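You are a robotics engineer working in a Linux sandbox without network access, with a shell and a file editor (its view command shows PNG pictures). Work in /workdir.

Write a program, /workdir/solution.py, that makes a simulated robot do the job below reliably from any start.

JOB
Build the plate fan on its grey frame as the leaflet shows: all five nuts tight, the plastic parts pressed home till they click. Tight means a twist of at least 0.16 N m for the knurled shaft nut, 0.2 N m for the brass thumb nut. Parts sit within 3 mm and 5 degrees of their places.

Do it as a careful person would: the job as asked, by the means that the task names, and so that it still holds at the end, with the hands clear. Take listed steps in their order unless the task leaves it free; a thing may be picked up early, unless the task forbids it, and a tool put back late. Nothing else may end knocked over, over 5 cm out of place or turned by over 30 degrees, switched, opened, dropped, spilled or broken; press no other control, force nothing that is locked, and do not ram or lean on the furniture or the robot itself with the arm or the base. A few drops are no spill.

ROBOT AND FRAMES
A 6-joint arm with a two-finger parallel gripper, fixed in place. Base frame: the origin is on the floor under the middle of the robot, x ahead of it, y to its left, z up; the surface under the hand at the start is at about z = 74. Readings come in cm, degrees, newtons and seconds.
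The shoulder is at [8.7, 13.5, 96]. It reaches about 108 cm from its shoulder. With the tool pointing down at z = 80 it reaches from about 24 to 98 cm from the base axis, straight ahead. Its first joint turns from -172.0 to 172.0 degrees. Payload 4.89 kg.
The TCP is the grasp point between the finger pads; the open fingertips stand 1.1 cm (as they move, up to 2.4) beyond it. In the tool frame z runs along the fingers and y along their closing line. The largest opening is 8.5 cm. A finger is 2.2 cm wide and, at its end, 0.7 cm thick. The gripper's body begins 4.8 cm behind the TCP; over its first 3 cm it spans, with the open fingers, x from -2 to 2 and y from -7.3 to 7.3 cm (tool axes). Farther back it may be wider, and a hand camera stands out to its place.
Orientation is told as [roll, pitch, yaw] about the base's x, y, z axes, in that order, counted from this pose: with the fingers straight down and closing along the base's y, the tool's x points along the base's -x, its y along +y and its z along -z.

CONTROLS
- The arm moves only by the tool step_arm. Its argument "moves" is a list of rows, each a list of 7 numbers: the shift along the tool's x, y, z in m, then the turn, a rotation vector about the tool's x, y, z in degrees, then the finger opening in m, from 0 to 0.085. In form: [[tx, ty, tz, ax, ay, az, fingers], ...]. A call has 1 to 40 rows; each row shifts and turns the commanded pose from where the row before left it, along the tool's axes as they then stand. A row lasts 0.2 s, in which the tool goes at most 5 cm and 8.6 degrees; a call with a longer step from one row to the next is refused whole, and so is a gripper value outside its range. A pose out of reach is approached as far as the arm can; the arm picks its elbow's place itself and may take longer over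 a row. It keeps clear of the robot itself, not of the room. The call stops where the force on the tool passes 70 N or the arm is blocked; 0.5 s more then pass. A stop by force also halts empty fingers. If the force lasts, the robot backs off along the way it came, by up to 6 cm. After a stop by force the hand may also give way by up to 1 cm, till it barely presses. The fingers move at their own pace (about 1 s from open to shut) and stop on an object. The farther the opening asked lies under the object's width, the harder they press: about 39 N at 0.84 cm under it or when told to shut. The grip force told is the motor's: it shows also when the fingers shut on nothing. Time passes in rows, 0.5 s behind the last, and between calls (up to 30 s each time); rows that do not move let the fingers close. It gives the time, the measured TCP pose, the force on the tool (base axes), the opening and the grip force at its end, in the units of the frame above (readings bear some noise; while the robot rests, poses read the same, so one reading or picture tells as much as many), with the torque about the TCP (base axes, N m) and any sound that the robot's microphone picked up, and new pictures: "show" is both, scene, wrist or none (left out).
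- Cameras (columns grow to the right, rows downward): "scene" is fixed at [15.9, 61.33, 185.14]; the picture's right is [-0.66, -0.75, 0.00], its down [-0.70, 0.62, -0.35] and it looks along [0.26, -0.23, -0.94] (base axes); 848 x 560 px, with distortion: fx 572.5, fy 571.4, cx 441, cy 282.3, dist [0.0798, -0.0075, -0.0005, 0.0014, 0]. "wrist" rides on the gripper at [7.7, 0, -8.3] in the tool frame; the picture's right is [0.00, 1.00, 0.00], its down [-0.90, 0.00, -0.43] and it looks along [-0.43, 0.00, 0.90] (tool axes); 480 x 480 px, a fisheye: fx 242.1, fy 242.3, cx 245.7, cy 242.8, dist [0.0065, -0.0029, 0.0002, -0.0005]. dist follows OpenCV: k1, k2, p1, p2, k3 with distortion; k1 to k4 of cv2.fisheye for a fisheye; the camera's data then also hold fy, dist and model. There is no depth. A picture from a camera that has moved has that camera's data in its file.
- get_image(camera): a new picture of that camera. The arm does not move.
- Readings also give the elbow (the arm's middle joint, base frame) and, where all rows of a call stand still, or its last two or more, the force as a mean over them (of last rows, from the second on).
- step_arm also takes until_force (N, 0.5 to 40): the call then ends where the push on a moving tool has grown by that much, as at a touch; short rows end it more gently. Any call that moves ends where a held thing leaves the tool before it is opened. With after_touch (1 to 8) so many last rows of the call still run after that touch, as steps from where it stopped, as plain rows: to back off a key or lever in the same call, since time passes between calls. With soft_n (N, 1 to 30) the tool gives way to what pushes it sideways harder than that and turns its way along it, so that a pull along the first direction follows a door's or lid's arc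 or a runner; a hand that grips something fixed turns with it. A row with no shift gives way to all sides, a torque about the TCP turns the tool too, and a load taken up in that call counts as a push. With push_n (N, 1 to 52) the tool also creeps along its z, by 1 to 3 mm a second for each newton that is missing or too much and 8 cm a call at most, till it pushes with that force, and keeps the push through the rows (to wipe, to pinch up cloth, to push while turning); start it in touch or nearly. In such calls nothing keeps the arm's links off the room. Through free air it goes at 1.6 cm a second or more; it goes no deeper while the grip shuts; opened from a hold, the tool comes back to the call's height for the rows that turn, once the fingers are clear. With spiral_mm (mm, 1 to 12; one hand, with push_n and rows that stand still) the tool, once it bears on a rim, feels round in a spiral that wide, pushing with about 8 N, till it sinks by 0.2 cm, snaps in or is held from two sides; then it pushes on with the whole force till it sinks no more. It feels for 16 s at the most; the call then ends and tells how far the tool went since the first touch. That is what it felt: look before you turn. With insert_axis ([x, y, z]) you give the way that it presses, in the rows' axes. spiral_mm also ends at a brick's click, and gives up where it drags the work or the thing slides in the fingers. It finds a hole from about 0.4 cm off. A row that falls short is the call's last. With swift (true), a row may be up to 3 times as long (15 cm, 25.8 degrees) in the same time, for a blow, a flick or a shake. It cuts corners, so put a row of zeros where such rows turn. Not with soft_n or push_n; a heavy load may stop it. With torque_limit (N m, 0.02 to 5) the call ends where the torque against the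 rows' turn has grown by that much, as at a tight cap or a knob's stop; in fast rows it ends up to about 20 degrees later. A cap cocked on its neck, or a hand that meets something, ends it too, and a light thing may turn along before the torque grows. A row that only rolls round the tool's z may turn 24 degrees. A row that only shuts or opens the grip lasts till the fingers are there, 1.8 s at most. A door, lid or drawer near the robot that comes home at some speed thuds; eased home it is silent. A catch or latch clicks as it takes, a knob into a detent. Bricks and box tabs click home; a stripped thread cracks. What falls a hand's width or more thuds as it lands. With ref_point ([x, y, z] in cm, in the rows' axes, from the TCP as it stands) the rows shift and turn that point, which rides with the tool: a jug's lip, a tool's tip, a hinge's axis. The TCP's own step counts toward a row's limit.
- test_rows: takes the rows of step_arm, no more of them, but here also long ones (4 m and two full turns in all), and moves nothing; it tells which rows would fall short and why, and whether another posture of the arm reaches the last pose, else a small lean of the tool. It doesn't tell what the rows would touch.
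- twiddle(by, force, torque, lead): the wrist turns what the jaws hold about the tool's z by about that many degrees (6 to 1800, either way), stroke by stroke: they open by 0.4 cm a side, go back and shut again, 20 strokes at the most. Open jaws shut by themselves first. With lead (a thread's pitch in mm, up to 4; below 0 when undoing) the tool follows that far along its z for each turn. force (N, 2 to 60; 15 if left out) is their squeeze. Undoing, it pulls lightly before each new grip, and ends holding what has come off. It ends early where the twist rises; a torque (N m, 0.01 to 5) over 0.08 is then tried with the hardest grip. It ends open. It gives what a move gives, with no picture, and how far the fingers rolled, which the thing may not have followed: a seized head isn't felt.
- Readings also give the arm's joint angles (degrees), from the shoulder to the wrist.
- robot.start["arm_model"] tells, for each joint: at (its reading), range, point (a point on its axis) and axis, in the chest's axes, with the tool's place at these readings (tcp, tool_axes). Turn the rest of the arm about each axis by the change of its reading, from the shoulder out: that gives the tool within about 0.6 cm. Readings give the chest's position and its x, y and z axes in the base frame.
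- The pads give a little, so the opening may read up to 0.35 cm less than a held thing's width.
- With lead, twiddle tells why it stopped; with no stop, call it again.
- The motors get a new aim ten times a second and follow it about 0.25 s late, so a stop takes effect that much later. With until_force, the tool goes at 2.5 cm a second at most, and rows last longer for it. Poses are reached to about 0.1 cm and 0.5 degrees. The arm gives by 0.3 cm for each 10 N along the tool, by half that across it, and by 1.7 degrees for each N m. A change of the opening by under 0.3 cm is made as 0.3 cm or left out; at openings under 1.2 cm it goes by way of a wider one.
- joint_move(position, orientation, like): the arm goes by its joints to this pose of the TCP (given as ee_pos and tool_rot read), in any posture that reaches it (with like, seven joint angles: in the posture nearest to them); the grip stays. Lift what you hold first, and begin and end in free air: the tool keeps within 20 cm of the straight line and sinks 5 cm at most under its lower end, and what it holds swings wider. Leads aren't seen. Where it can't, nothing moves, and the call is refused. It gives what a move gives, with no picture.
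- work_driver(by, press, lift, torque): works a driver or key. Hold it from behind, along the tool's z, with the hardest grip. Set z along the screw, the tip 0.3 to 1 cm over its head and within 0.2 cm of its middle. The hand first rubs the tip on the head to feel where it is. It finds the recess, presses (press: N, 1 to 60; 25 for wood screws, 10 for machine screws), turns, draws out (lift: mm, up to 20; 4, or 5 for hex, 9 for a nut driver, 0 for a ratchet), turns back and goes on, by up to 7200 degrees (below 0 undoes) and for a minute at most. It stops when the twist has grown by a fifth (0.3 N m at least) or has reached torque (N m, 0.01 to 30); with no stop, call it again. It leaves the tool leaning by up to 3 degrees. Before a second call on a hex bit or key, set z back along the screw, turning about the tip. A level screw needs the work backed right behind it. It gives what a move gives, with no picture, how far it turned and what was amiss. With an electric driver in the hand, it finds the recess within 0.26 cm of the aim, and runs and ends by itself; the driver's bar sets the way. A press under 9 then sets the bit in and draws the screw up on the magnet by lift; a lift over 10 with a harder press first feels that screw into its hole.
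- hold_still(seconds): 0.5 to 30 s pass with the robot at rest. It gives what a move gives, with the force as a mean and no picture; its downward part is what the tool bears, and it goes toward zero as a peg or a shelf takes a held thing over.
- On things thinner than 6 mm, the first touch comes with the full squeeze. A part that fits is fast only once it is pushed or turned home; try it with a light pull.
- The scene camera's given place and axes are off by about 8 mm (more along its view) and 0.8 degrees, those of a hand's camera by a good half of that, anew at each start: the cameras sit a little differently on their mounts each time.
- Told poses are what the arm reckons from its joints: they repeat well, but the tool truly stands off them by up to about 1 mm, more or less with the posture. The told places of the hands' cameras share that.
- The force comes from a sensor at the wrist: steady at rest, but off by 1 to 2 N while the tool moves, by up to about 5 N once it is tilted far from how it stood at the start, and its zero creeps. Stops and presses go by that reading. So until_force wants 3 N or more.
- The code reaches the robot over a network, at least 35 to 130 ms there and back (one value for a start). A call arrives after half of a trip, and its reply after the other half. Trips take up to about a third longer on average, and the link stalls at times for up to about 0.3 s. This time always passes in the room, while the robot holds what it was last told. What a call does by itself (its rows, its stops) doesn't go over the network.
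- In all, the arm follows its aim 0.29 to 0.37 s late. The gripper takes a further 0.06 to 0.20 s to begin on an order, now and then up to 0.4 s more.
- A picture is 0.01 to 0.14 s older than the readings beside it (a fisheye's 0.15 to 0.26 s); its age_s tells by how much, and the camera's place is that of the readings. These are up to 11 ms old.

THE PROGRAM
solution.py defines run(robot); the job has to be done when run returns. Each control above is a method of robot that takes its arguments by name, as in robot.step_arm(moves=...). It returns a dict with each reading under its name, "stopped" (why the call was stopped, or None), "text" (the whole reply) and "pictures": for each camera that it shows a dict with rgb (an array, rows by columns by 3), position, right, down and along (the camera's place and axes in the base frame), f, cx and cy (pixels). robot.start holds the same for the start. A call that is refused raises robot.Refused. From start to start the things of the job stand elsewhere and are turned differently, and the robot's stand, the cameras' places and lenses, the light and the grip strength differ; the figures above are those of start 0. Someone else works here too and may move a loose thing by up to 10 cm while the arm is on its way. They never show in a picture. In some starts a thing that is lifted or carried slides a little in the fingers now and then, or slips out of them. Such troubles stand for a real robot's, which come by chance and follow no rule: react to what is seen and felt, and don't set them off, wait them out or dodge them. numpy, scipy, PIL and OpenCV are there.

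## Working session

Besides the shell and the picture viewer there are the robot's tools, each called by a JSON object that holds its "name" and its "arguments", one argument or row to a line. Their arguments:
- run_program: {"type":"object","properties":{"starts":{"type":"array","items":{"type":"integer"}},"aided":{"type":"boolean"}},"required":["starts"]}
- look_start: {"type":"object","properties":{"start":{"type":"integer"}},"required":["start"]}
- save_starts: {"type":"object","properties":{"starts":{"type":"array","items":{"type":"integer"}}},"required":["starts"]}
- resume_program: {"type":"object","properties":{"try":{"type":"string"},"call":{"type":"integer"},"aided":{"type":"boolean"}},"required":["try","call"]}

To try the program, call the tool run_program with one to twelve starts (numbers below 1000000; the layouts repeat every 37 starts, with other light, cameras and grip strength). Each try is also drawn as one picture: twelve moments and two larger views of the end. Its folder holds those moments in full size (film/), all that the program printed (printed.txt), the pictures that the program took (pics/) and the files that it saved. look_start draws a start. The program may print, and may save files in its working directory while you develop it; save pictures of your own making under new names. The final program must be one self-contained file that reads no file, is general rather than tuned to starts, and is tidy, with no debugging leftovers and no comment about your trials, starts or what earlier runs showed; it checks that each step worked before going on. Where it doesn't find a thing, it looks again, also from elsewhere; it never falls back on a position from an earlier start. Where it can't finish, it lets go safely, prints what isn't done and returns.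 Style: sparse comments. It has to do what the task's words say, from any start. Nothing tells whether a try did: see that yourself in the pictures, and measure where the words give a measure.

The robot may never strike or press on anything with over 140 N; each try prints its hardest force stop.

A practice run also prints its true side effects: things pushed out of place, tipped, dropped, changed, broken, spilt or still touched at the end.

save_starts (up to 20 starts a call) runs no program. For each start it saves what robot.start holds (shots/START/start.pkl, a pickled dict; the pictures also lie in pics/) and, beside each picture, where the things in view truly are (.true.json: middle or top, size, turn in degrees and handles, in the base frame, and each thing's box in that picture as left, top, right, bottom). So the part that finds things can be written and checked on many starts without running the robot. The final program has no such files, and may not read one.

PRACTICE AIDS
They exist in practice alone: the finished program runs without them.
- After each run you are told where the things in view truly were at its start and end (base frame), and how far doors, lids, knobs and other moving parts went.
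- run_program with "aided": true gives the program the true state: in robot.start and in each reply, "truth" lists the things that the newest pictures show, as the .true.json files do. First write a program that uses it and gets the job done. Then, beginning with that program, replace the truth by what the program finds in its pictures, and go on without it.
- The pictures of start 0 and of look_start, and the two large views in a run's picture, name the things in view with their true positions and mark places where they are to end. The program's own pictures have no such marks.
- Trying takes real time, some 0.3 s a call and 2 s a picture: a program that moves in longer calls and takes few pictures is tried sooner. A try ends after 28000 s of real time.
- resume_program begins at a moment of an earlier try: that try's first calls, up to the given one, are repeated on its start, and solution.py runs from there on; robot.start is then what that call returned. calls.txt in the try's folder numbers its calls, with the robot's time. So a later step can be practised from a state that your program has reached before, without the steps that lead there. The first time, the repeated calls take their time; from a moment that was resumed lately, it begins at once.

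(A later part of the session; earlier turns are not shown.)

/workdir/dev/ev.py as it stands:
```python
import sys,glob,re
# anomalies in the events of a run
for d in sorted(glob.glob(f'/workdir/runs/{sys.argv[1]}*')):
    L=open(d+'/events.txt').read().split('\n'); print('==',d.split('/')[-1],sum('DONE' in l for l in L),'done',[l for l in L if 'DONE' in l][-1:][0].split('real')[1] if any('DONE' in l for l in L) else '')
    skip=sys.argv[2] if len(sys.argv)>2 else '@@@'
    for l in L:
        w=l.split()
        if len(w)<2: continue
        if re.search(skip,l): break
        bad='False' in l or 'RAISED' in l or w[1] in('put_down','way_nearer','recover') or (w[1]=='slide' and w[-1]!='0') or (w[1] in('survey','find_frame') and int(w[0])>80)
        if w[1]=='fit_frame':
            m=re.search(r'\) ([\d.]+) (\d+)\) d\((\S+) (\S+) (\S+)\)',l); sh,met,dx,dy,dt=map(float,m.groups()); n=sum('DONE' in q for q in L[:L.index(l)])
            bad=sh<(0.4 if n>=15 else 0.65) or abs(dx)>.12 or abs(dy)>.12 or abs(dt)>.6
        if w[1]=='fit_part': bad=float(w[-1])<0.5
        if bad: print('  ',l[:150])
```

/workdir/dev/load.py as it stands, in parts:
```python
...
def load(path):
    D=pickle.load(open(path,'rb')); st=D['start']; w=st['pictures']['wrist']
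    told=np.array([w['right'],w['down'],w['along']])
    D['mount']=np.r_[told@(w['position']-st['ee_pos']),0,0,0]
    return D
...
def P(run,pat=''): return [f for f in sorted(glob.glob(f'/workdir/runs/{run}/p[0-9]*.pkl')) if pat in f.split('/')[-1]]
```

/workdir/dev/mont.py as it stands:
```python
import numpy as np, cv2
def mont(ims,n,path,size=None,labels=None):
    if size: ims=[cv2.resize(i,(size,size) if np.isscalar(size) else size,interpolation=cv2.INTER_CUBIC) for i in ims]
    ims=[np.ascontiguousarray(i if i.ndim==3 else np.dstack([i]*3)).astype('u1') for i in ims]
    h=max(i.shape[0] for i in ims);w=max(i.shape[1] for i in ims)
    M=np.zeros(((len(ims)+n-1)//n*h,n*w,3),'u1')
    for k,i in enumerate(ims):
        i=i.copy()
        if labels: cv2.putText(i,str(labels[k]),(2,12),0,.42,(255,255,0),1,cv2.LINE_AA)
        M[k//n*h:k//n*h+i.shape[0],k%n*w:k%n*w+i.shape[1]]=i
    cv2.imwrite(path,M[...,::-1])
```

{"name": "run_program", "arguments": {
  "starts": [37,38,39,40,41,42,6,7,45,46,47,48],
  "aided": true
}}

```text
start 37: the program ran to its end; ended at 2492 s after 795 calls; force stops 0; side effects: none; picture: runs/018_start37/film.png
truly, at the start (base frame, cm): plate fan frame middle [52.4, 38.9, 79.5], turned -90.0 degrees; small stator middle [67.8, 27.6, 75.2], turned 156.0 degrees; sealed bearing middle [32.4, 67.3, 74.5], turned 96.0 degrees; sealed bearing middle [35.0, 18.6, 74.5], turned -179.0 degrees; brass spacer middle [41.5, 57.7, 74.6], turned 90.0 degrees; small rotor middle [40.8, 3.7, 76.9], turned -118.0 degrees; guard sleeve middle [35.6, 57.8, 75.8], turned 22.0 degrees; guard sleeve middle [34.1, 44.0, 75.8], turned 156.0 degrees; guard sleeve middle [31.2, 48.3, 75.8], turned 102.0 degrees; guard sleeve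 middle [39.3, 64.8, 75.8], turned 145.0 degrees; small wire guard middle [59.5, 66.3, 76.5], turned -1.0 degrees; knurled shaft nut middle [35.9, 23.8, 74.8], turned 87.0 degrees; blue impeller middle [57.3, 14.1, 75.6], turned -88.0 degrees; white nose cap middle [65.0, -6.7, 75.0], turned 142.0 degrees; terminal block middle [38.1, 10.9, 75.1], turned -179.0 degrees; small capacitor middle [34.3, 30.1, 75.3], turned 166.0 degrees
truly, at the end (base frame, cm): plate fan frame middle [52.2, 38.9, 79.5], turned -90.0 degrees; small rotor middle [52.2, 42.0, 77.8], turned -67.0 degrees; guard sleeve middle [44.2, 50.0, 81.4], turned -28.0 degrees; guard sleeve middle [44.3, 34.0, 81.4], turned 106.0 degrees; guard sleeve middle [60.3, 34.1, 81.4], turned 12.0 degrees; guard sleeve middle [60.2, 50.1, 81.4], turned 95.0 degrees; small wire guard middle [52.3, 42.0, 82.5], turned 0.0 degrees; blue impeller middle [52.2, 41.9, 79.1], turned -88.0 degrees; white nose cap middle [52.2, 42.0, 81.7], turned 162.0 degrees; terminal cover middle [52.3, 29.0, 76.4], turned -89.0 degrees; brass thumb nut middle [60.3, 34.1, 84.3], turned -61.0 degrees; brass thumb nut middle [60.2, 50.1, 84.3], turned 28.0 degrees; brass thumb nut middle [44.3, 34.0, 84.3], turned -2.0 degrees; brass thumb nut middle [44.2, 50.0, 84.3], turned -157.0 degrees; plate fan leaflet middle [85.8, 44.8, 87.3], turned -97.0 degrees
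The fan is built.
real 2837s

start 38: the program ran to its end; ended at 2335 s after 767 calls; force stops 0; side effects: none; picture: runs/018_start38/film.png
truly, at the start (base frame, cm): plate fan frame middle [59.8, 32.8, 79.5], turned -86.0 degrees; small stator middle [42.5, 0.9, 75.2], turned 82.0 degrees; sealed bearing middle [66.8, 51.8, 74.5], turned -115.0 degrees; sealed bearing middle [53.3, 52.8, 74.5], turned -11.0 degrees; brass spacer middle [43.3, 41.0, 74.6], turned -36.0 degrees; small rotor middle [46.2, 9.3, 76.9], turned -102.0 degrees; guard sleeve middle [51.4, 85.7, 75.8], turned -142.0 degrees; guard sleeve middle [40.7, 27.3, 75.8], turned 30.0 degrees; guard sleeve middle [38.1, 52.1, 75.8], turned -90.0 degrees; guard sleeve middle [57.8, 79.1, 75.8], turned -20.0 degrees; small wire guard middle [75.0, 68.4, 76.5], turned 117.0 degrees; knurled shaft nut middle [43.3, 34.5, 74.8], turned -121.0 degrees; blue impeller middle [62.0, 8.4, 75.6], turned -74.0 degrees; white nose cap middle [72.9, -14.2, 75.0], turned 121.0 degrees; terminal block middle [43.3, 17.5, 75.1], turned -131.0 degrees; small capacitor middle [43.3, 52.6, 75.3], turned 151.0 degrees
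truly, at the end (base frame, cm): plate fan frame middle [59.7, 32.9, 79.5], turned -86.0 degrees; small rotor middle [59.6, 36.0, 77.8], turned -48.0 degrees; guard sleeve middle [68.1, 28.5, 81.4], turned 111.0 degrees; guard sleeve middle [67.0, 44.5, 81.4], turned -126.0 degrees; guard sleeve middle [52.1, 27.5, 81.4], turned 94.0 degrees; guard sleeve middle [51.0, 43.4, 81.4], turned -166.0 degrees; small wire guard middle [59.6, 35.9, 82.5], turned -86.0 degrees; blue impeller middle [59.6, 35.9, 79.1], turned -70.0 degrees; white nose cap middle [59.6, 36.0, 81.7], turned 145.0 degrees; terminal cover middle [60.4, 23.0, 76.4], turned -86.0 degrees; brass thumb nut middle [51.0, 43.4, 84.3], turned 49.0 degrees; brass thumb nut middle [52.1, 27.4, 84.3], turned 105.0 degrees; brass thumb nut middle [66.9, 44.5, 84.3], turned 146.0 degrees; brass thumb nut middle [68.1, 28.5, 84.3], turned -75.0 degrees; plate fan leaflet middle [92.8, 30.4, 87.3], turned -104.0 degrees
The fan is built.
real 2684s

start 39: the program ran to its end; ended at 2286 s after 787 calls; force stops 0; side effects: none; picture: runs/018_start39/film.png
truly, at the start (base frame, cm): plate fan frame middle [55.3, 31.4, 79.5], turned -89.0 degrees; small stator middle [40.9, 5.6, 75.2], turned 173.0 degrees; sealed bearing middle [30.1, 58.4, 74.5], turned -120.0 degrees; sealed bearing middle [37.8, 47.4, 74.5], turned -75.0 degrees; brass spacer middle [28.9, 13.5, 74.6], turned -32.0 degrees; small rotor middle [59.6, -9.6, 76.9], turned -43.0 degrees; guard sleeve middle [35.2, 34.5, 75.8], turned 177.0 degrees; guard sleeve middle [37.2, 62.0, 75.8], turned 51.0 degrees; guard sleeve middle [31.1, 35.1, 75.8], turned 31.0 degrees; guard sleeve middle [36.4, 56.5, 75.8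], turned -168.0 degrees; small wire guard middle [59.9, 58.3, 76.5], turned 68.0 degrees; knurled shaft nut middle [36.9, 15.4, 74.8], turned -28.0 degrees; blue impeller middle [57.1, 7.1, 75.6], turned -92.0 degrees; white nose cap middle [48.5, -8.1, 75.0], turned 151.0 degrees; terminal block middle [37.8, 24.9, 75.1], turned 105.0 degrees; small capacitor middle [30.4, 51.2, 75.3], turned -105.0 degrees
truly, at the end (base frame, cm): plate fan frame middle [55.1, 31.4, 79.5], turned -89.0 degrees; small rotor middle [55.1, 34.5, 77.8], turned -22.0 degrees; guard sleeve middle [63.2, 26.6, 81.4], turned 18.0 degrees; guard sleeve middle [47.0, 42.4, 81.4], turned 1.0 degrees; guard sleeve middle [63.0, 42.6, 81.4], turned -148.0 degrees; guard sleeve middle [47.2, 26.4, 81.4], turned 133.0 degrees; small wire guard middle [55.0, 34.4, 82.5], turned 91.0 degrees; blue impeller middle [55.1, 34.3, 79.1], turned -81.0 degrees; white nose cap middle [55.1, 34.5, 81.7], turned -178.0 degrees; terminal cover middle [55.3, 21.5, 76.4], turned 91.0 degrees; brass thumb nut middle [62.9, 42.6, 84.3], turned -156.0 degrees; brass thumb nut middle [63.2, 26.6, 84.3], turned 30.0 degrees; brass thumb nut middle [47.2, 26.4, 84.3], turned -95.0 degrees; brass thumb nut middle [46.9, 42.3, 84.3], turned 146.0 degrees; plate fan leaflet middle [86.3, 38.7, 87.3], turned -84.0 degrees
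The fan is built.
real 2626s

start 40: the program ran to its end; ended at 2335 s after 769 calls; force stops 0; side effects: none; picture: runs/018_start40/film.png
truly, at the start (base frame, cm): plate fan frame middle [55.9, 37.2, 79.5], turned -96.0 degrees; small stator middle [38.9, 3.0, 75.2], turned 79.0 degrees; sealed bearing middle [34.0, 66.1, 74.5], turned 139.0 degrees; sealed bearing middle [75.4, 49.4, 74.5], turned 102.0 degrees; brass spacer middle [44.2, 74.9, 74.6], turned -54.0 degrees; small rotor middle [39.8, 15.4, 76.9], turned -72.0 degrees; guard sleeve middle [33.8, 37.7, 75.8], turned 45.0 degrees; guard sleeve middle [50.2, 80.4, 75.8], turned 106.0 degrees; guard sleeve middle [48.3, 55.2, 75.8], turned 61.0 degrees; guard sleeve middle [46.5, 70.8, 75.8], turned -176.0 degrees; small wire guard middle [64.7, 68.1, 76.5], turned -76.0 degrees; knurled shaft nut middle [37.7, 31.7, 74.8], turned -53.0 degrees; blue impeller middle [60.5, 14.4, 75.6], turned -90.0 degrees; white nose cap middle [71.6, -6.9, 75.0], turned -169.0 degrees; terminal block middle [65.5, -0.2, 75.1], turned -120.0 degrees; small capacitor middle [40.7, 42.4, 75.3], turned 115.0 degrees
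truly, at the end (base frame, cm): plate fan frame middle [55.8, 37.2, 79.5], turned -96.0 degrees; small rotor middle [56.2, 40.4, 77.8], turned -18.0 degrees; guard sleeve middle [47.3, 33.2, 81.4], turned -140.0 degrees; guard sleeve middle [64.9, 47.5, 81.4], turned -26.0 degrees; guard sleeve middle [63.3, 31.6, 81.4], turned 125.0 degrees; guard sleeve middle [49.0, 49.1, 81.4], turned 128.0 degrees; small wire guard middle [56.1, 40.4, 82.5], turned -96.0 degrees; blue impeller middle [56.2, 40.2, 79.1], turned -96.0 degrees; white nose cap middle [56.2, 40.4, 81.7], turned -165.0 degrees; terminal cover middle [54.8, 27.4, 76.4], turned -96.0 degrees; brass thumb nut middle [63.3, 31.5, 84.3], turned 150.0 degrees; brass thumb nut middle [49.0, 49.1, 84.3], turned 89.0 degrees; brass thumb nut middle [64.9, 47.5, 84.3], turned -36.0 degrees; brass thumb nut middle [47.3, 33.2, 84.3], turned 114.0 degrees; plate fan leaflet middle [91.0, 46.6, 87.3], turned -93.0 degrees
The fan is built.
real 2638s

start 41: the program ran to its end; ended at 1743 s after 772 calls; force stops 0; side effects: none; picture: runs/018_start41/film.png
truly, at the start (base frame, cm): plate fan frame middle [60.4, 44.3, 79.5], turned 90.0 degrees; small stator middle [36.4, 9.0, 75.2], turned -45.0 degrees; sealed bearing middle [32.6, 82.6, 74.5], turned -88.0 degrees; sealed bearing middle [44.5, 29.1, 74.5], turned 132.0 degrees; brass spacer middle [47.4, 17.7, 74.6], turned 2.0 degrees; small rotor middle [52.7, -0.3, 76.9], turned -172.0 degrees; guard sleeve middle [33.0, 69.9, 75.8], turned -97.0 degrees; guard sleeve middle [35.0, 86.9, 75.8], turned -159.0 degrees; guard sleeve middle [42.8, 52.0, 75.8], turned -52.0 degrees; guard sleeve middle [40.1, 64.9, 75.8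], turned 19.0 degrees; small wire guard middle [56.6, 72.1, 76.5], turned 89.0 degrees; knurled shaft nut middle [29.9, 57.9, 74.8], turned -110.0 degrees; blue impeller middle [57.9, 20.9, 75.6], turned -93.0 degrees; white nose cap middle [41.3, -4.0, 75.0], turned 135.0 degrees; terminal block middle [34.4, 19.6, 75.1], turned -161.0 degrees; small capacitor middle [41.8, 37.8, 75.3], turned 120.0 degrees
truly, at the end (base frame, cm): plate fan frame middle [60.3, 44.3, 79.5], turned 90.0 degrees; small rotor middle [60.3, 41.2, 77.8], turned -152.0 degrees; guard sleeve middle [68.3, 33.2, 81.4], turned -167.0 degrees; guard sleeve middle [34.4, 80.1, 74.8], turned -92.0 degrees; guard sleeve middle [52.3, 49.2, 81.4], turned -92.0 degrees; guard sleeve middle [68.3, 49.2, 81.4], turned -2.0 degrees; small wire guard middle [56.6, 72.1, 76.5], turned 89.0 degrees; blue impeller middle [60.3, 41.0, 79.1], turned -101.0 degrees; white nose cap middle [60.3, 41.2, 81.7], turned -171.0 degrees; terminal cover middle [60.3, 54.2, 76.4], turned -90.0 degrees; brass thumb nut middle [39.0, 27.2, 74.8], turned 75.0 degrees; brass thumb nut middle [37.2, 31.8, 74.8], turned 18.0 degrees; brass thumb nut middle [35.6, 64.7, 74.8], turned -146.0 degrees; brass thumb nut middle [35.2, 40.8, 74.8], turned -77.0 degrees
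Stopped: no sleeve was found. Not fitted: sleeve, guard, thumb nut, thumb nut, thumb nut, thumb nut.
real 1734s

start 42: the program ran to its end; ended at 2284 s after 760 calls; force stops 0; side effects: none; picture: runs/018_start42/film.png
truly, at the start (base frame, cm): plate fan frame middle [51.8, 38.6, 79.5], turned -91.0 degrees; small stator middle [52.4, 1.0, 75.2], turned -178.0 degrees; sealed bearing middle [46.1, 60.9, 74.5], turned -114.0 degrees; sealed bearing middle [36.0, 42.4, 74.5], turned -117.0 degrees; brass spacer middle [29.3, 31.0, 74.6], turned 140.0 degrees; small rotor middle [40.9, 11.4, 76.9], turned -45.0 degrees; guard sleeve middle [33.1, 37.5, 75.8], turned -142.0 degrees; guard sleeve middle [38.9, 50.7, 75.8], turned -39.0 degrees; guard sleeve middle [31.0, 72.8, 75.8], turned -86.0 degrees; guard sleeve middle [35.4, 72.3, 75.8], turned -52.0 degrees; small wire guard middle [56.5, 77.8, 76.5], turned 79.0 degrees; knurled shaft nut middle [30.5, 24.8, 74.8], turned 16.0 degrees; blue impeller middle [54.3, 15.6, 75.6], turned -91.0 degrees; white nose cap middle [35.7, -2.1, 75.0], turned 62.0 degrees; terminal block middle [28.9, 43.1, 75.1], turned 72.0 degrees; small capacitor middle [53.8, 57.7, 75.3], turned -124.0 degrees
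truly, at the end (base frame, cm): plate fan frame middle [51.7, 38.7, 79.5], turned -91.0 degrees; small rotor middle [51.7, 41.9, 77.8], turned -15.0 degrees; guard sleeve middle [43.6, 33.9, 81.4], turned 177.0 degrees; guard sleeve middle [59.8, 49.7, 81.4], turned -30.0 degrees; guard sleeve middle [43.9, 50.0, 81.4], turned -147.0 degrees; guard sleeve middle [59.6, 33.7, 81.4], turned -63.0 degrees; small wire guard middle [51.7, 41.8, 82.5], turned -91.0 degrees; blue impeller middle [51.7, 41.7, 79.1], turned -92.0 degrees; white nose cap middle [51.7, 41.8, 81.8], turned -129.0 degrees; terminal cover middle [51.5, 28.8, 76.4], turned -91.0 degrees; brass thumb nut middle [59.8, 49.7, 84.3], turned -26.0 degrees; brass thumb nut middle [59.6, 33.7, 84.3], turned 140.0 degrees; brass thumb nut middle [43.6, 33.9, 84.3], turned 19.0 degrees; brass thumb nut middle [43.8, 49.9, 84.3], turned 59.0 degrees; plate fan leaflet middle [81.4, 52.2, 87.3], turned -96.0 degrees
The fan is built.
real 2645s

start 6: the program ran to its end; ended at 1749 s after 681 calls; force stops 0; side effects: none; picture: runs/018_start6/film.png
truly, at the start (base frame, cm): plate fan frame middle [62.0, -21.6, 79.5], turned -142.0 degrees; small stator middle [37.7, -22.0, 75.2], turned 56.0 degrees; sealed bearing middle [66.5, 2.8, 74.5], turned 96.0 degrees; sealed bearing middle [40.8, -15.0, 74.5], turned -150.0 degrees; brass spacer middle [61.1, -0.2, 74.6], turned 180.0 degrees; small rotor middle [26.7, -41.6, 76.9], turned 118.0 degrees; guard sleeve middle [58.9, 4.0, 75.8], turned 175.0 degrees; guard sleeve middle [69.8, -3.9, 75.8], turned 18.0 degrees; guard sleeve middle [73.1, 1.5, 75.8], turned 1.0 degrees; guard sleeve middle [65.5, 9.5, 75.8],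 turned 142.0 degrees; small wire guard middle [92.3, 1.0, 76.5], turned -30.0 degrees; knurled shaft nut middle [39.2, -34.1, 74.8], turned -90.0 degrees; blue impeller middle [47.3, -46.0, 75.6], turned -165.0 degrees; white nose cap middle [27.1, -55.6, 75.0], turned 67.0 degrees; terminal block middle [32.9, -26.7, 75.1], turned 167.0 degrees; small capacitor middle [53.5, -9.3, 75.3], turned 37.0 degrees
truly, at the end (base frame, cm): plate fan frame middle [62.0, -21.6, 79.5], turned -142.0 degrees; small rotor middle [64.4, -19.7, 77.8], turned 146.0 degrees; guard sleeve middle [58.9, 4.0, 75.8], turned 175.0 degrees; guard sleeve middle [69.8, -3.9, 75.8], turned 18.0 degrees; guard sleeve middle [73.1, 1.5, 75.8], turned 1.0 degrees; guard sleeve middle [65.5, 9.5, 75.8], turned 142.0 degrees; small wire guard middle [92.3, 1.0, 76.5], turned -30.0 degrees; knurled shaft nut middle [64.4, -19.7, 81.2], turned -82.0 degrees; blue impeller middle [64.3, -19.7, 79.1], turned -157.0 degrees; white nose cap middle [47.2, -43.0, 75.0], turned 109.0 degrees; terminal block middle [32.9, -26.7, 75.1], turned 167.0 degrees; small capacitor middle [53.5, -9.3, 75.3], turned 37.0 degrees; terminal cover middle [41.2, -67.0, 75.9], turned -130.0 degrees; brass thumb nut middle [76.9, -6.4, 74.8], turned 159.0 degrees; brass thumb nut middle [77.2, -30.2, 74.8], turned -135.0 degrees; brass thumb nut middle [79.8, 15.6, 74.8], turned 56.0 degrees
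Stopped: the nose cap did not go onto its seat. Not fitted: nose cap, terminal block, capacitor, cover, sleeve, sleeve, sleeve, sleeve, guard, thumb nut, thumb nut, thumb nut, thumb nut.
real 2085s

start 7: the program ran to its end; ended at 2293 s after 777 calls; force stops 0; side effects: none; picture: runs/018_start7/film.png
truly, at the start (base frame, cm): plate fan frame middle [50.9, 56.7, 79.5], turned -45.0 degrees; small stator middle [62.7, 30.0, 75.2], turned 39.0 degrees; sealed bearing middle [20.1, 64.3, 74.5], turned -2.0 degrees; sealed bearing middle [33.1, 53.1, 74.5], turned -143.0 degrees; brass spacer middle [55.8, 71.8, 74.6], turned -176.0 degrees; small rotor middle [67.4, 16.9, 76.9], turned -79.0 degrees; guard sleeve middle [41.5, 76.7, 75.8], turned 104.0 degrees; guard sleeve middle [23.7, 54.0, 75.8], turned -33.0 degrees; guard sleeve middle [34.1, 45.7, 75.8], turned 123.0 degrees; guard sleeve middle [20.4, 77.5, 75.8], turned -108.0 degrees; small wire guard middle [30.9, 89.9, 76.5], turned -31.0 degrees; knurled shaft nut middle [27.3, 51.2, 74.8], turned 84.0 degrees; blue impeller middle [75.1, 43.0, 75.6], turned -37.0 degrees; white nose cap middle [52.2, 34.7, 75.0], turned -129.0 degrees; terminal block middle [45.0, 39.9, 75.1], turned 45.0 degrees; small capacitor middle [12.8, 79.7, 75.3], turned -130.0 degrees
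truly, at the end (base frame, cm): plate fan frame middle [50.8, 56.6, 79.5], turned -45.0 degrees; small rotor middle [48.7, 58.8, 77.8], turned -14.0 degrees; guard sleeve middle [37.3, 58.9, 81.4], turned 49.0 degrees; guard sleeve middle [60.0, 58.8, 81.4], turned 152.0 degrees; guard sleeve middle [48.8, 70.2, 81.4], turned -73.0 degrees; guard sleeve middle [48.6, 47.6, 81.4], turned -133.0 degrees; small wire guard middle [48.4, 58.6, 82.3], turned 36.0 degrees; blue impeller middle [48.8, 58.8, 79.1], turned -12.0 degrees; white nose cap middle [48.7, 58.8, 81.8], turned -64.0 degrees; terminal cover middle [57.8, 49.6, 76.4], turned 135.0 degrees; brass thumb nut middle [60.0, 58.8, 84.3], turned 45.0 degrees; brass thumb nut middle [48.6, 47.5, 84.3], turned 139.0 degrees; brass thumb nut middle [48.7, 70.2, 84.3], turned -169.0 degrees; brass thumb nut middle [37.4, 58.9, 84.3], turned 85.0 degrees; plate fan leaflet middle [78.3, 78.0, 87.3], turned -32.0 degrees
The fan is built.
real 2544s

start 45: the program ran to its end; ended at 1358 s after 660 calls; force stops 0; side effects: none; picture: runs/018_start45/film.png
truly, at the start (base frame, cm): plate fan frame middle [61.4, 32.3, 79.5], turned -1.0 degrees; small stator middle [55.3, -12.4, 75.2], turned -128.0 degrees; sealed bearing middle [52.1, 10.9, 74.5], turned -19.0 degrees; sealed bearing middle [42.2, 16.4, 74.5], turned -126.0 degrees; brass spacer middle [50.5, 61.5, 74.6], turned 84.0 degrees; small rotor middle [51.5, 4.0, 76.9], turned -90.0 degrees; guard sleeve middle [72.6, 45.8, 75.8], turned 44.0 degrees; guard sleeve middle [70.5, 73.8, 75.8], turned 34.0 degrees; guard sleeve middle [48.4, 67.6, 75.8], turned 102.0 degrees; guard sleeve middle [41.9, 59.1, 75.8],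 turned -113.0 degrees; small wire guard middle [63.5, 60.0, 76.5], turned -90.0 degrees; knurled shaft nut middle [49.9, 17.2, 74.8], turned 15.0 degrees; blue impeller middle [69.4, 9.2, 75.6], turned -86.0 degrees; white nose cap middle [43.1, 4.9, 75.0], turned -166.0 degrees; terminal block middle [48.7, 47.6, 75.1], turned -155.0 degrees; small capacitor middle [44.5, 40.7, 75.3], turned 86.0 degrees
truly, at the end (base frame, cm): plate fan frame middle [61.2, 32.2, 79.5], turned -3.0 degrees; small rotor middle [58.1, 32.5, 77.8], turned -100.0 degrees; guard sleeve middle [72.6, 45.8, 75.8], turned 44.0 degrees; guard sleeve middle [70.5, 73.8, 75.8], turned 34.0 degrees; guard sleeve middle [48.4, 67.6, 75.8], turned 102.0 degrees; guard sleeve middle [41.9, 59.1, 75.8], turned -113.0 degrees; small wire guard middle [63.5, 60.0, 76.5], turned -90.0 degrees; blue impeller middle [58.1, 32.3, 79.1], turned -89.0 degrees; white nose cap middle [58.1, 32.5, 81.7], turned 1.0 degrees; terminal cover middle [71.1, 31.7, 76.4], turned 177.0 degrees; brass thumb nut middle [43.8, 73.4, 74.8], turned -177.0 degrees; brass thumb nut middle [37.4, 44.6, 74.8], turned 21.0 degrees; brass thumb nut middle [48.8, 74.0, 74.8], turned 6.0 degrees; brass thumb nut middle [51.1, 53.2, 74.8], turned -119.0 degrees
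Stopped: the sleeve could not be picked up. Not fitted: sleeve, sleeve, sleeve, sleeve, guard, thumb nut, thumb nut, thumb nut, thumb nut.
real 1433s

start 46: the program ran to its end; ended at 2497 s after 914 calls; force stops 0; side effects: none; picture: runs/018_start46/film.png
truly, at the start (base frame, cm): plate fan frame middle [71.3, 53.0, 79.5], turned -91.0 degrees; small stator middle [48.1, 28.4, 75.2], turned 127.0 degrees; sealed bearing middle [55.3, 51.8, 74.5], turned -12.0 degrees; sealed bearing middle [43.7, 78.2, 74.5], turned -130.0 degrees; brass spacer middle [55.3, 32.1, 74.6], turned -162.0 degrees; small rotor middle [56.8, 24.4, 76.9], turned -93.0 degrees; guard sleeve middle [47.6, 50.6, 75.8], turned -88.0 degrees; guard sleeve middle [58.1, 66.0, 75.8], turned 73.0 degrees; guard sleeve middle [49.5, 78.5, 75.8], turned 135.0 degrees; guard sleeve middle [54.8, 62.5, 75.8], turned 169.0 degrees; small wire guard middle [68.6, 79.0, 76.5], turned -87.0 degrees; knurled shaft nut middle [46.2, 18.0, 74.8], turned 127.0 degrees; blue impeller middle [70.9, 29.8, 75.6], turned -92.0 degrees; white nose cap middle [56.5, 11.4, 75.0], turned 144.0 degrees; terminal block middle [64.2, 19.3, 75.1], turned 27.0 degrees; small capacitor middle [47.3, 84.5, 75.3], turned -54.0 degrees
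truly, at the end (base frame, cm): plate fan frame middle [65.3, 46.0, 79.5], turned -84.0 degrees; small rotor middle [64.9, 49.0, 77.8], turned -82.0 degrees; guard sleeve middle [56.3, 56.3, 81.4], turned 108.0 degrees; guard sleeve middle [72.2, 57.8, 81.4], turned 39.0 degrees; guard sleeve middle [73.7, 41.9, 81.4], turned 40.0 degrees; guard sleeve middle [57.8, 40.3, 81.4], turned -85.0 degrees; small wire guard middle [65.0, 49.1, 82.5], turned 95.0 degrees; blue impeller middle [64.9, 48.9, 79.1], turned -103.0 degrees; white nose cap middle [64.9, 49.0, 81.7], turned 112.0 degrees; terminal cover middle [66.2, 36.2, 76.4], turned -84.0 degrees; brass thumb nut middle [56.2, 56.3, 84.3], turned -175.0 degrees; brass thumb nut middle [57.8, 40.4, 84.3], turned -157.0 degrees; brass thumb nut middle [73.7, 41.9, 84.3], turned -49.0 degrees; brass thumb nut middle [55.9, 84.1, 74.8], turned 170.0 degrees; plate fan leaflet middle [98.9, 53.1, 87.3], turned -72.0 degrees
Stopped: the thumb nut lies out of reach. Not fitted: thumb nut.
real 2716s

start 47: the program ran to its end; ended at 2416 s after 809 calls; force stops 0; side effects: none; picture: runs/018_start47/film.png
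truly, at the start (base frame, cm): plate fan frame middle [51.5, 37.4, 79.5], turned 2.0 degrees; small stator middle [47.8, 17.2, 75.2], turned 174.0 degrees; sealed bearing middle [46.3, 55.3, 74.5], turned -134.0 degrees; sealed bearing middle [37.5, 60.8, 74.5], turned 69.0 degrees; brass spacer middle [37.7, 73.8, 74.6], turned 55.0 degrees; small rotor middle [39.0, -5.2, 76.9], turned -169.0 degrees; guard sleeve middle [45.9, 83.7, 75.8], turned -74.0 degrees; guard sleeve middle [51.4, 76.4, 75.8], turned -15.0 degrees; guard sleeve middle [44.6, 65.4, 75.8], turned 146.0 degrees; guard sleeve middle [34.5, 87.0, 75.8], turned 153.0 degrees; small wire guard middle [67.1, 66.1, 76.5], turned 32.0 degrees; knurled shaft nut middle [58.9, 19.8, 74.8], turned -11.0 degrees; blue impeller middle [60.5, 9.4, 75.6], turned -90.0 degrees; white nose cap middle [48.9, -9.2, 75.0], turned 69.0 degrees; terminal block middle [59.5, -8.0, 75.1], turned -89.0 degrees; small capacitor middle [51.1, 62.9, 75.3], turned -32.0 degrees
truly, at the end (base frame, cm): plate fan frame middle [51.3, 37.5, 79.5], turned 2.0 degrees; small rotor middle [48.2, 37.4, 77.8], turned -138.0 degrees; guard sleeve middle [56.4, 29.6, 81.4], turned -63.0 degrees; guard sleeve middle [40.4, 29.2, 81.4], turned 98.0 degrees; guard sleeve middle [40.0, 45.2, 81.4], turned -20.0 degrees; small wire guard middle [48.2, 37.3, 82.5], turned -89.0 degrees; blue impeller middle [48.2, 37.2, 79.1], turned -89.0 degrees; white nose cap middle [48.2, 37.4, 81.7], turned -59.0 degrees; terminal cover middle [61.2, 37.8, 76.4], turned -178.0 degrees; brass thumb nut middle [39.9, 45.1, 84.3], turned -171.0 degrees; brass thumb nut middle [40.4, 29.2, 84.3], turned -165.0 degrees; brass thumb nut middle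 [56.4, 29.6, 84.3], turned 104.0 degrees
The fan is built.
real 2707s

start 48: the program ran to its end; ended at 2429 s after 838 calls; force stops 0; side effects: none; picture: runs/018_start48/film.png
truly, at the start (base frame, cm): plate fan frame middle [51.0, 48.9, 79.5], turned -90.0 degrees; small stator middle [31.6, 48.6, 75.2], turned 158.0 degrees; sealed bearing middle [31.5, 59.8, 74.5], turned -162.0 degrees; sealed bearing middle [35.1, 12.5, 74.5], turned 105.0 degrees; brass spacer middle [64.6, 43.3, 74.6], turned 19.0 degrees; small rotor middle [43.0, 19.3, 76.9], turned -95.0 degrees; guard sleeve middle [41.5, 71.6, 75.8], turned -60.0 degrees; guard sleeve middle [33.8, 54.6, 75.8], turned 12.0 degrees; guard sleeve middle [29.6, 79.7, 75.8], turned -156.0 degrees; guard sleeve middle [41.0, 66.6, 75.8], turned -161.0 degrees; small wire guard middle [58.5, 75.3, 76.5], turned 84.0 degrees; knurled shaft nut middle [29.7, 67.9, 74.8], turned 0.0 degrees; blue impeller middle [62.7, 24.6, 75.6], turned -81.0 degrees; white nose cap middle [35.1, 20.7, 75.0], turned -90.0 degrees; terminal block middle [28.6, 20.0, 75.1], turned 105.0 degrees; small capacitor middle [35.7, 70.9, 75.3], turned 0.0 degrees
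truly, at the end (base frame, cm): plate fan frame middle [50.9, 49.0, 79.5], turned -90.0 degrees; small rotor middle [51.0, 52.1, 77.8], turned -104.0 degrees; guard sleeve middle [42.9, 60.1, 81.4], turned -20.0 degrees; guard sleeve middle [43.0, 44.1, 81.4], turned -68.0 degrees; guard sleeve middle [59.0, 60.1, 81.4], turned 24.0 degrees; guard sleeve middle [58.9, 44.0, 81.4], turned -101.0 degrees; small wire guard middle [50.9, 52.1, 82.5], turned 0.0 degrees; blue impeller middle [51.0, 52.0, 79.1], turned -91.0 degrees; white nose cap middle [51.0, 52.1, 81.8], turned 120.0 degrees; terminal cover middle [50.9, 39.1, 76.4], turned -90.0 degrees; brass thumb nut middle [42.9, 60.1, 84.3], turned -12.0 degrees; brass thumb nut middle [58.9, 60.1, 84.3], turned -163.0 degrees; brass thumb nut middle [58.9, 44.1, 84.3], turned -109.0 degrees; brass thumb nut middle [42.9, 44.1, 84.3], turned 78.0 degrees; plate fan leaflet middle [81.8, 58.9, 87.3], turned -89.0 degrees
The fan is built.
real 2795s
```

```bash
cd /workdir; python3 dev/ev.py 018 | grep -v "slide view -> 1 " | grep -v put_down | cut -c1-175 | awk '/^==/{n=0} {n++; if(n<17) print}'
```

```text
== 018_start37 20 done  2836s cpu 107s
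   124 fit_part spacer d(0.00 0.00 0.00) 0.00
   124 grasp spacer (41.50 57.71 0.00) G((41.50 57.71 2.66) 330.00 0 1.85) -> False gap 3.43 yaw -30 tilt 0 
   387 fit_frame view (3 2 1.50) -> ((52.28 42.26 270.73) 0.82 45) d(-0.13 0.21 0.23)
   387 frame_stayed view (13.00 1.80) -> False 
   387 insert capacitor@(13.0, 1.8) -> False 
   415 fit_frame view (3 2 1.50) -> ((52.38 42.21 270.45) 0.88 49) d(-0.04 0.18 -0.02)
   460 fit_frame view (3 2 1.50) -> ((52.37 42.02 270.45) 0.62 100) d(-0.04 -0.01 0.01)
   594 fit_part guard d(-0.01 -0.01 0.39) 0.49
== 018_start38 20 done  2683s cpu 99s
== 018_start39 20 done  2626s cpu 102s
   449 fit_frame view (3 2 1.50) -> ((55.08 34.73 271.21) 0.89 47) d(-0.09 0.22 0.37)
   449 frame_stayed view (13.00 1.80) -> False 
   449 insert capacitor@(13.0, 1.8) -> False 
== 018_start40 20 done  2637s cpu 94s
   393 fit_frame view (3 2 1.50) -> ((56.19 40.32 264.60) 0.63 77) d(-0.01 0.05 0.17)
== 018_start41 14 done  1498s cpu 100s
   284 fit_part nose cap d(0.00 0.00 0.00) 0.00
   284 grasp nose cap (41.34 -4.01 0.00) G((41.34 -4.01 2.34) 330.00 0 5.20) -> False gap 6.88 yaw -30 tilt -0 
   421 slide view -> 7 
   421 insert cover@(13.0, 0.0) -> False 
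   447 insert cover@(13.0, 0.0) -> False 
   448 SLIP False cover tcp (64.71 17.08 17.03) src (66.30 4.09 86.92) []
   477 fit_frame view (3 2 1.50) -> ((60.31 41.18 89.97) 0.62 97) d(-0.00 -0.02 -0.05)
   573 SLIP False sleeve tcp (31.25 80.12 17.00) src (31.20 80.21 0.00) [([33.0, 69.9, 75.8], 0), ([34.4, 80.1, 74.8], 90), ([52.3, 49.2, 81.4], 0), ([40
   573 insert sleeve@(-8.0, -8.0) -> False 
   656 survey 16 36 -> None 
   703 survey 11 31 -> None 
   757 survey 8 27 -> None 
   771 locate sleeve RAISED Failed('no sleeve was found')
== 018_start42 20 done  2645s cpu 94s
   354 SLIP False capacitor tcp (53.73 57.65 16.39) src (53.75 57.69 55.47) [([53.6, 57.7, 75.3], 0)]
   354 insert capacitor@(13.0, 1.8) -> False 
   379 fit_frame view (3 2 1.50) -> ((51.75 41.89 269.54) 0.81 44) d(-0.11 0.15 0.29)
== 018_start45 11 done  1279s cpu 94s
   239 fit_frame view -> ((58.06 32.47 356.61) 0.92 511) d(-0.19 -0.00 -1.97)
   360 fit_frame view (3 2 1.50) -> ((58.12 32.47 356.63) 0.64 137) d(0.04 -0.01 -0.03)
   493 grasp sleeve (70.58 73.82 0.00) G((70.02 73.62 4.15) 200.00 25 1.60) -> False gap 3.2 yaw 122 tilt 12 
   512 grasp sleeve (70.55 73.81 0.00) G((69.99 73.60 4.15) 200.00 25 1.60) -> False gap 3.2 yaw 118 tilt 11 
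   530 grasp sleeve (70.56 73.81 0.00) G((70.00 73.60 4.15) 200.00 25 1.60) -> False gap 3.2 yaw 122 tilt 11 
   549 grasp sleeve (70.57 73.82 0.00) G((70.01 73.61 4.15) 200.00 25 1.60) -> False gap 3.2 yaw 119 tilt 11 
   568 grasp sleeve (70.57 73.81 0.00) G((70.00 73.60 4.15) 200.00 25 1.60) -> False gap 3.2 yaw 119 tilt 11 
   586 grasp sleeve (70.60 73.81 0.00) G((70.04 73.61 4.15) 200.00 25 1.60) -> False gap 3.2 yaw 119 tilt 11 
   604 grasp sleeve (70.56 73.83 0.00) G((70.00 73.62 4.15) 200.00 25 1.60) -> False gap 3.2 yaw 119 tilt 11 
   623 grasp sleeve (70.57 73.84 0.00) G((70.01 73.64 4.15) 200.00 25 1.60) -> False gap 3.2 yaw 118 tilt 11 
   641 grasp sleeve (70.55 73.82 0.00) G((69.99 73.61 4.15) 200.00 25 1.60) -> False gap 3.2 yaw 119 tilt 11 
   659 grasp sleeve (70.55 73.81 0.00) G((69.99 73.61 4.15) 200.00 25 1.60) -> False gap 3.2 yaw 118 tilt 11 
== 018_start46 19 done  2699s cpu 110s
   53 fit_part stator d(0.00 0.00 0.00) 0.00
   53 grasp stator (48.13 28.43 0.00) G((48.13 28.43 3.06) 180.00 0 5.10) -> False gap 6.73 yaw 180 tilt 0 
   205 SLIP False rotor tcp (56.74 24.36 18.65) src (56.79 24.37 0.00) [([56.8, 24.4, 76.9], 0)]
   205 insert rotor@(0.0, 0.0) -> False 
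   428 fit_frame view (3 2 1.50) -> ((71.25 56.33 269.24) 0.94 51) d(-0.10 0.16 0.17)
   466 slide view -> 3 
   466 insert cover@(13.0, 0.0) -> False 
   513 way_nearer ((8.00 8.00 0.00) (-8.00 -8.00 0.00) (8.00 -8.00 0.00) (-8.00 8.00 0.00)) -> (-6.60 -7.51 0.00) 
   530 fit_frame view -> ((65.08 49.08 269.86) 0.59 253) d(0.17 0.11 0.76)
   532 fit_frame view -> ((65.05 49.09 271.27) 0.59 255) d(0.14 0.12 2.17)
   534 fit_frame view -> ((65.06 49.08 270.84) 0.58 249) d(0.15 0.11 1.75)
   536 find_frame -> view (64.91 48.97 276.00)
   536 fit_frame view -> ((65.08 49.08 275.76) 0.89 440) d(0.17 0.11 -0.24)
   711 survey 16 36 -> None 
   751 SLIP False guard tcp (77.06 17.07 19.27) src (77.06 17.07 84.92) [([56.4, 56.3, 81.4], 0), ([72.3, 57.8, 81.4], 0), ([73.8, 41.9, 81.4], 0), ([57.
== 018_start47 20 done  2706s cpu 97s
   185 fit_part rotor d(0.00 0.00 0.00) 0.00
   427 fit_frame view (3 2 1.50) -> ((48.31 37.32 1.70) 0.58 94) d(-0.05 0.01 0.15)
== 018_start48 20 done  2795s cpu 92s
   397 fit_frame view (3 2 1.50) -> ((50.99 51.96 269.77) 0.64 106) d(-0.02 -0.09 0.05)
== 018_start6 7 done  869s cpu 70s
   278 insert nose cap@(0.0, 0.0) -> False 
   279 SLIP False nose cap tcp (44.79 -38.43 15.75) src (27.07 -55.57 0.00) [([49.6, -41.7, 76.6], 102)]
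   314 survey 16 36 -> None 
   324 fit_part nose cap d(-0.13 0.18 0.00) 0.40
   340 lower nose cap@(0.0, 0.0) -> False foot 7.94 F [0.0, 0.1, 0.9]
   356 lower nose cap@(0.0, 0.0) -> False foot 7.94 F [-0.1, 0.5, 0.7]
   359 insert nose cap@(0.0, 0.0) -> False 
   379 fit_part nose cap d(-0.13 0.15 0.00) 0.32
   394 lower nose cap@(0.0, 0.0) -> False foot 7.92 F [-0.1, -0.1, 0.7]
   408 lower nose cap@(0.0, 0.0) -> False foot 7.93 F [0.1, -0.2, 0.8]
   411 insert nose cap@(0.0, 0.0) -> False 
   427 fit_part nose cap d(-0.11 0.15 0.00) 0.38
   444 lower nose cap@(0.0, 0.0) -> False foot 7.95 F [-0.1, -0.2, 0.2]
   457 lower nose cap@(0.0, 0.0) -> False foot 7.94 F [-0.1, -0.3, 0.6]
   460 insert nose cap@(0.0, 0.0) -> False 
== 018_start7 20 done  2543s cpu 98s
   128 slide view -> 3 
   128 insert spacer@(0.0, 0.0) -> False 
   261 slide view -> 6 
   261 insert shaft nut@(0.0, 0.0) -> False 
   646 fit_frame view (3 2 1.50) -> ((48.68 58.90 314.62) 0.39 116) d(-0.05 -0.01 -0.31)
   657 fit_frame view -> ((48.75 58.90 314.81) 0.37 104) d(0.02 -0.02 -0.12)
   676 fit_frame view (3 2 1.50) -> ((48.73 58.92 315.04) 0.39 111) d(-0.02 0.02 0.24)
```

```bash
cd /workdir; grep -E "guard" runs/018_start7/events.txt | cut -c1-150;  grep -E "thumb" runs/018_start7/events.txt | grep -E "lower|feel" | cut -c1-100; grep -h -E "lower guard" runs/018*/events.txt | cut -c1-80;  echo; sed -n '/^711 survey/,$p' runs/018_start46/events.txt | grep -vE "fit_|close_on|slide|frame_st|insert|feel|tighten|lower"| cut -c1-150; grep -E "^(48[6-9]|49[0-4]) " runs/018_start45/log.txt | sed 's/| joints allow[^|]*//' | cut -c1-330; cd dev; python3 - <<'E'
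from load import *
fs=[f for f in P('018_start7') if pickle.load(open(f,'rb'))['n']==15]+[f for f in P('018_start7') if pickle.load(open(f,'rb'))['n']==16][:1]+P('018_start7','insert')[-1:]
mont([pickle.load(open(f,'rb'))['cam']['rgb'] for f in fs],4,'a.png',size=400,labels=[f.split('/')[-1][:-4] for f in fs])
for f in fs:
    d=pickle.load(open(f,'rb')); print(f[-20:],[(q['centre'],q['yaw'],q['tilt']) for q in d['truth'] if 'wire' in q['name']])
E
```

```text
597 fit_part guard d(0.01 -0.06 0.11) 0.78
597 locate guard -> (30.92 89.98 58.61) 
601 plan_grasp guard (30.92 89.98 58.61) -> G((30.67 89.77 6.54) 218.61 15 3.60) 
603 free_spot guard (30.92 89.98 58.61) -> (79.73 43.91 74.00) 
608 fit_part guard d(-0.03 -0.04 0.04) 0.84
612 grasp guard (30.92 89.98 58.61) G((30.67 89.77 6.54) 218.61 15 3.60) -> True gap 3.6 yaw 218 tilt 15 (-1.36 0.00 6.43)
623 fit_part guard d(0.04 -0.08 -0.07) 0.92
623 locate guard -> (79.66 43.93 62.43) 
624 plan_grasp guard (79.66 43.93 62.43) -> G((79.66 43.93 6.33) 382.43 0 3.60) 
633 fit_part guard d(-0.03 0.03 0.09) 0.77
637 grasp guard (79.66 43.93 62.43) G((79.66 43.93 6.33) 382.43 0 3.60) -> True gap 3.55 yaw 23 tilt 0 (-0.02 0.00 6.28)
653 lower guard@(0.0, 0.0) -> True foot 5.74 F [-0.2, -2.1, 3.5]
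653 insert guard@(0.0, 0.0) -> True 
655 DONE guard@(0.0, 0.0) real 1545s cpu 96s
678 lower thumb nut@(8.0, 8.0) -> True foot 10.17 F [-1.2, -2.6, 5.9]
684 feel_top thumb nut@(8.0, 8.0) -> 9.62 
709 lower thumb nut@(-8.0, -8.0) -> True foot 10.18 F [-1.2, -3.4, 6.0]
715 feel_top thumb nut@(-8.0, -8.0) -> 9.60 
738 lower thumb nut@(8.0, -8.0) -> True foot 10.18 F [-1.5, -3.4, 6.0]
744 feel_top thumb nut@(8.0, -8.0) -> 9.61 
769 lower thumb nut@(-8.0, 8.0) -> True foot 10.19 F [-1.3, -4.2, 6.3]
775 feel_top thumb nut@(-8.0, 8.0) -> 9.62 
606 lower guard@(0.0, 0.0) -> True foot 5.98 F [-1.9, -0.8, 4.6]
634 lower guard@(0.0, 0.0) -> True foot 5.98 F [-0.7, -0.8, 4.6]
664 lower guard@(0.0, 0.0) -> True foot 5.99 F [0.0, 1.3, 1.2]
606 lower guard@(0.0, 0.0) -> True foot 6.00 F [-0.7, -0.6, 5.2]
599 lower guard@(0.0, 0.0) -> True foot 6.02 F [0.1, -0.1, 3.2]
778 lower guard@(0.0, 0.0) -> True foot 5.98 F [-0.9, 0.2, 4.0]
677 lower guard@(0.0, 0.0) -> True foot 6.00 F [-0.4, -1.3, 4.5]
574 lower guard@(0.0, 0.0) -> True foot 6.00 F [-0.8, -1.1, 5.3]
653 lower guard@(0.0, 0.0) -> True foot 5.74 F [-0.2, -2.1, 3.5]

711 survey 16 36 -> None 
713 locate guard -> (68.64 78.98 2.64) 
716 plan_grasp guard (68.64 78.98 2.64) -> G((67.97 78.70 6.55) 202.64 35 3.60) 
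718 free_spot guard (68.64 78.98 2.64) -> (77.06 17.09 74.00) 
727 grasp guard (68.64 78.98 2.64) G((67.97 78.70 6.55) 202.64 35 3.60) -> True gap 3.6 yaw 203 tilt 35 (-3.19 -0.00 5.78)
736 put_down (77.06 17.09 74.00) -> None 
738 locate guard -> (77.06 17.07 84.92) 
739 plan_grasp guard (77.06 17.07 84.92) -> G((77.06 17.07 6.33) 364.92 0 3.60) 
750 grasp guard (77.06 17.07 84.92) G((77.06 17.07 6.33) 364.92 0 3.60) -> True gap 2.09 yaw 5 tilt 0 (-0.04 0.00 6.34)
751 SLIP False guard tcp (77.06 17.07 19.27) src (77.06 17.07 84.92) [([56.4, 56.3, 81.4], 0), ([72.3, 57.8, 81.4], 0), ([73.8, 41.9, 81.4], 0), ([57.
752 put_down -> None 
756 locate guard -> (77.10 17.06 82.41) 
757 plan_grasp guard (77.10 17.06 82.41) -> G((77.10 17.06 6.33) 362.41 0 3.60) 
768 grasp guard (77.10 17.06 82.41) G((77.10 17.06 6.33) 362.41 0 3.60) -> True gap 3.53 yaw 2 tilt 0 (-0.00 0.00 6.42)
780 DONE guard@(0.0, 0.0) real 1788s cpu 108s
784 locate thumb nut -> (51.83 71.02 0.00) 
785 plan_grasp thumb nut (51.83 71.02 0.00) -> G((51.83 71.02 2.68) 70.00 0 2.40) 
798 grasp thumb nut (51.83 71.02 0.00) G((51.83 71.02 2.68) 70.00 0 2.40) -> True gap 2.41 yaw 70 tilt -0 (-0.03 0.00 2.65)
813 DONE thumb nut@(8.0, 8.0) real 2086s cpu 109s
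817 locate thumb nut -> (44.65 64.32 0.00) 
818 plan_grasp thumb nut (44.65 64.32 0.00) -> G((44.65 64.32 2.68) 180.00 0 2.40) 
829 grasp thumb nut (44.65 64.32 0.00) G((44.65 64.32 2.68) 180.00 0 2.40) -> True gap 2.41 yaw 180 tilt -0 (-0.00 0.00 2.71)
846 DONE thumb nut@(-8.0, -8.0) real 2400s cpu 110s
850 locate thumb nut -> (49.04 57.27 0.00) 
851 plan_grasp thumb nut (49.04 57.27 0.00) -> G((49.04 57.27 2.68) 340.00 0 2.40) 
864 grasp thumb nut (49.04 57.27 0.00) G((49.04 57.27 2.68) 340.00 0 2.40) -> True gap 2.41 yaw -20 tilt -0 (0.00 0.00 2.67)
878 DONE thumb nut@(8.0, -8.0) real 2699s cpu 110s
886 locate thumb nut -> (55.88 84.15 0.00) 
913 plan_grasp thumb nut (55.88 84.15 0.00) RAISED Failed('the thumb nut lies out of reach')
486 step 25  p[46.87, 72.39, 16.35] r[0.3, 0.1, 51.7] F[-1.0, 1.0, 0.3] M[-0.13, -0.15, 0.04] g0.0/30.9 
487 get_  {'camera': 'wrist'}
488 step 1  p[46.87, 72.39, 16.34] r[0.2, 0.1, 51.7] F[-1.0, 0.6, 0.1] M[-0.1, -0.13, 0.04] g3.2/0.1 
489 step 25  p[55.65, 72.7, 16.34] r[-0.2, 9.5, 108.8] F[-0.6, 0.5, 0.5] M[-0.05, -0.08, 0.03] g3.2/0.1 | out of reach, approached as far as the arm can: row 9 (row 9: joint 3 at its end (1 is at the shoulder); short by 0.7 cm and 3.0 degrees) 
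490 step 17  p[56.11, 72.55, 16.31] r[-0.2, 9.9, 112.0] F[-1.3, 0.3, 1.0] M[0.01, -0.17, 0.06] g3.2/0.0 | out of reach, approached as far as the arm can: row 1 (row 1: joint 3 at its end (1 is at the shoulder); short by 0.6 cm and 3.0 degrees) 
491 step 16  p[56.56, 72.53, 16.26] r[-0.5, 10.5, 115.4] F[-1.2, 0.4, 0.8] M[-0.03, -0.17, 0.03] g3.2/0.1 | out of reach, approached as far as the arm can: row 1 (row 1: joint 3 at its end (1 is at the shoulder); short by 0.6 cm and 3.0 degrees) 
492 step 16  p[57.0, 72.43, 16.27] r[-0.4, 10.9, 118.6] F[-1.7, 0.1, 1.3] M[0.02, -0.22, 0.07] g3.2/0.0 | out of reach, approached as far as the arm can: row 1 (row 1: joint 3 at its end (1 is at the shoulder); short by 0.6 cm and 3.0 degrees) 
493 step 15  p[57.42, 72.41, 16.24] r[-0.6, 11.6, 121.9] F[-1.4, 0.2, 0.8] M[0.01, -0.2, 0.09] g3.2/0.1 | out of reach, approached as far as the arm can: row 1 (row 1: joint 3 at its end (1 is at the shoulder); short by 0.6 cm and 3.0 degrees) 
494 step 14  p[67.27, 72.88, 15.99] r[-0.4, 24.8, -164.3] F[-1.4, 0.2, 0.7] M[-0.04, -0.16, -0.03] g3.2/0.1 
95_measure_frame.pkl [([30.9, 89.9, 76.5], -31.0, 0)]
rt7/p0597_locate.pkl [([30.9, 89.9, 76.5], -31.0, 0)]
/p0603_free_spot.pkl [([30.9, 89.9, 76.5], -31.0, 0)]
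art7/p0608_grasp.pkl [([30.9, 89.9, 76.5], -31.0, 0)]
art7/p0611_grasp.pkl [([30.9, 90.0, 76.5], -31.0, 0)]
rt7/p0623_locate.pkl [([79.7, 43.9, 76.5], 62.0, 0)]
art7/p0633_grasp.pkl [([79.7, 43.9, 76.5], 62.0, 0)]
art7/p0636_grasp.pkl [([79.7, 43.9, 76.5], 62.0, 0)]
rt7/p0646_insert.pkl [([48.7, 58.9, 84.9], 42.0, 0)]
57_measure_frame.pkl [([48.5, 58.8, 82.3], 37.0, 1)]
rt7/p0767_insert.pkl [([48.5, 58.7, 82.3], 37.0, 1)]
```

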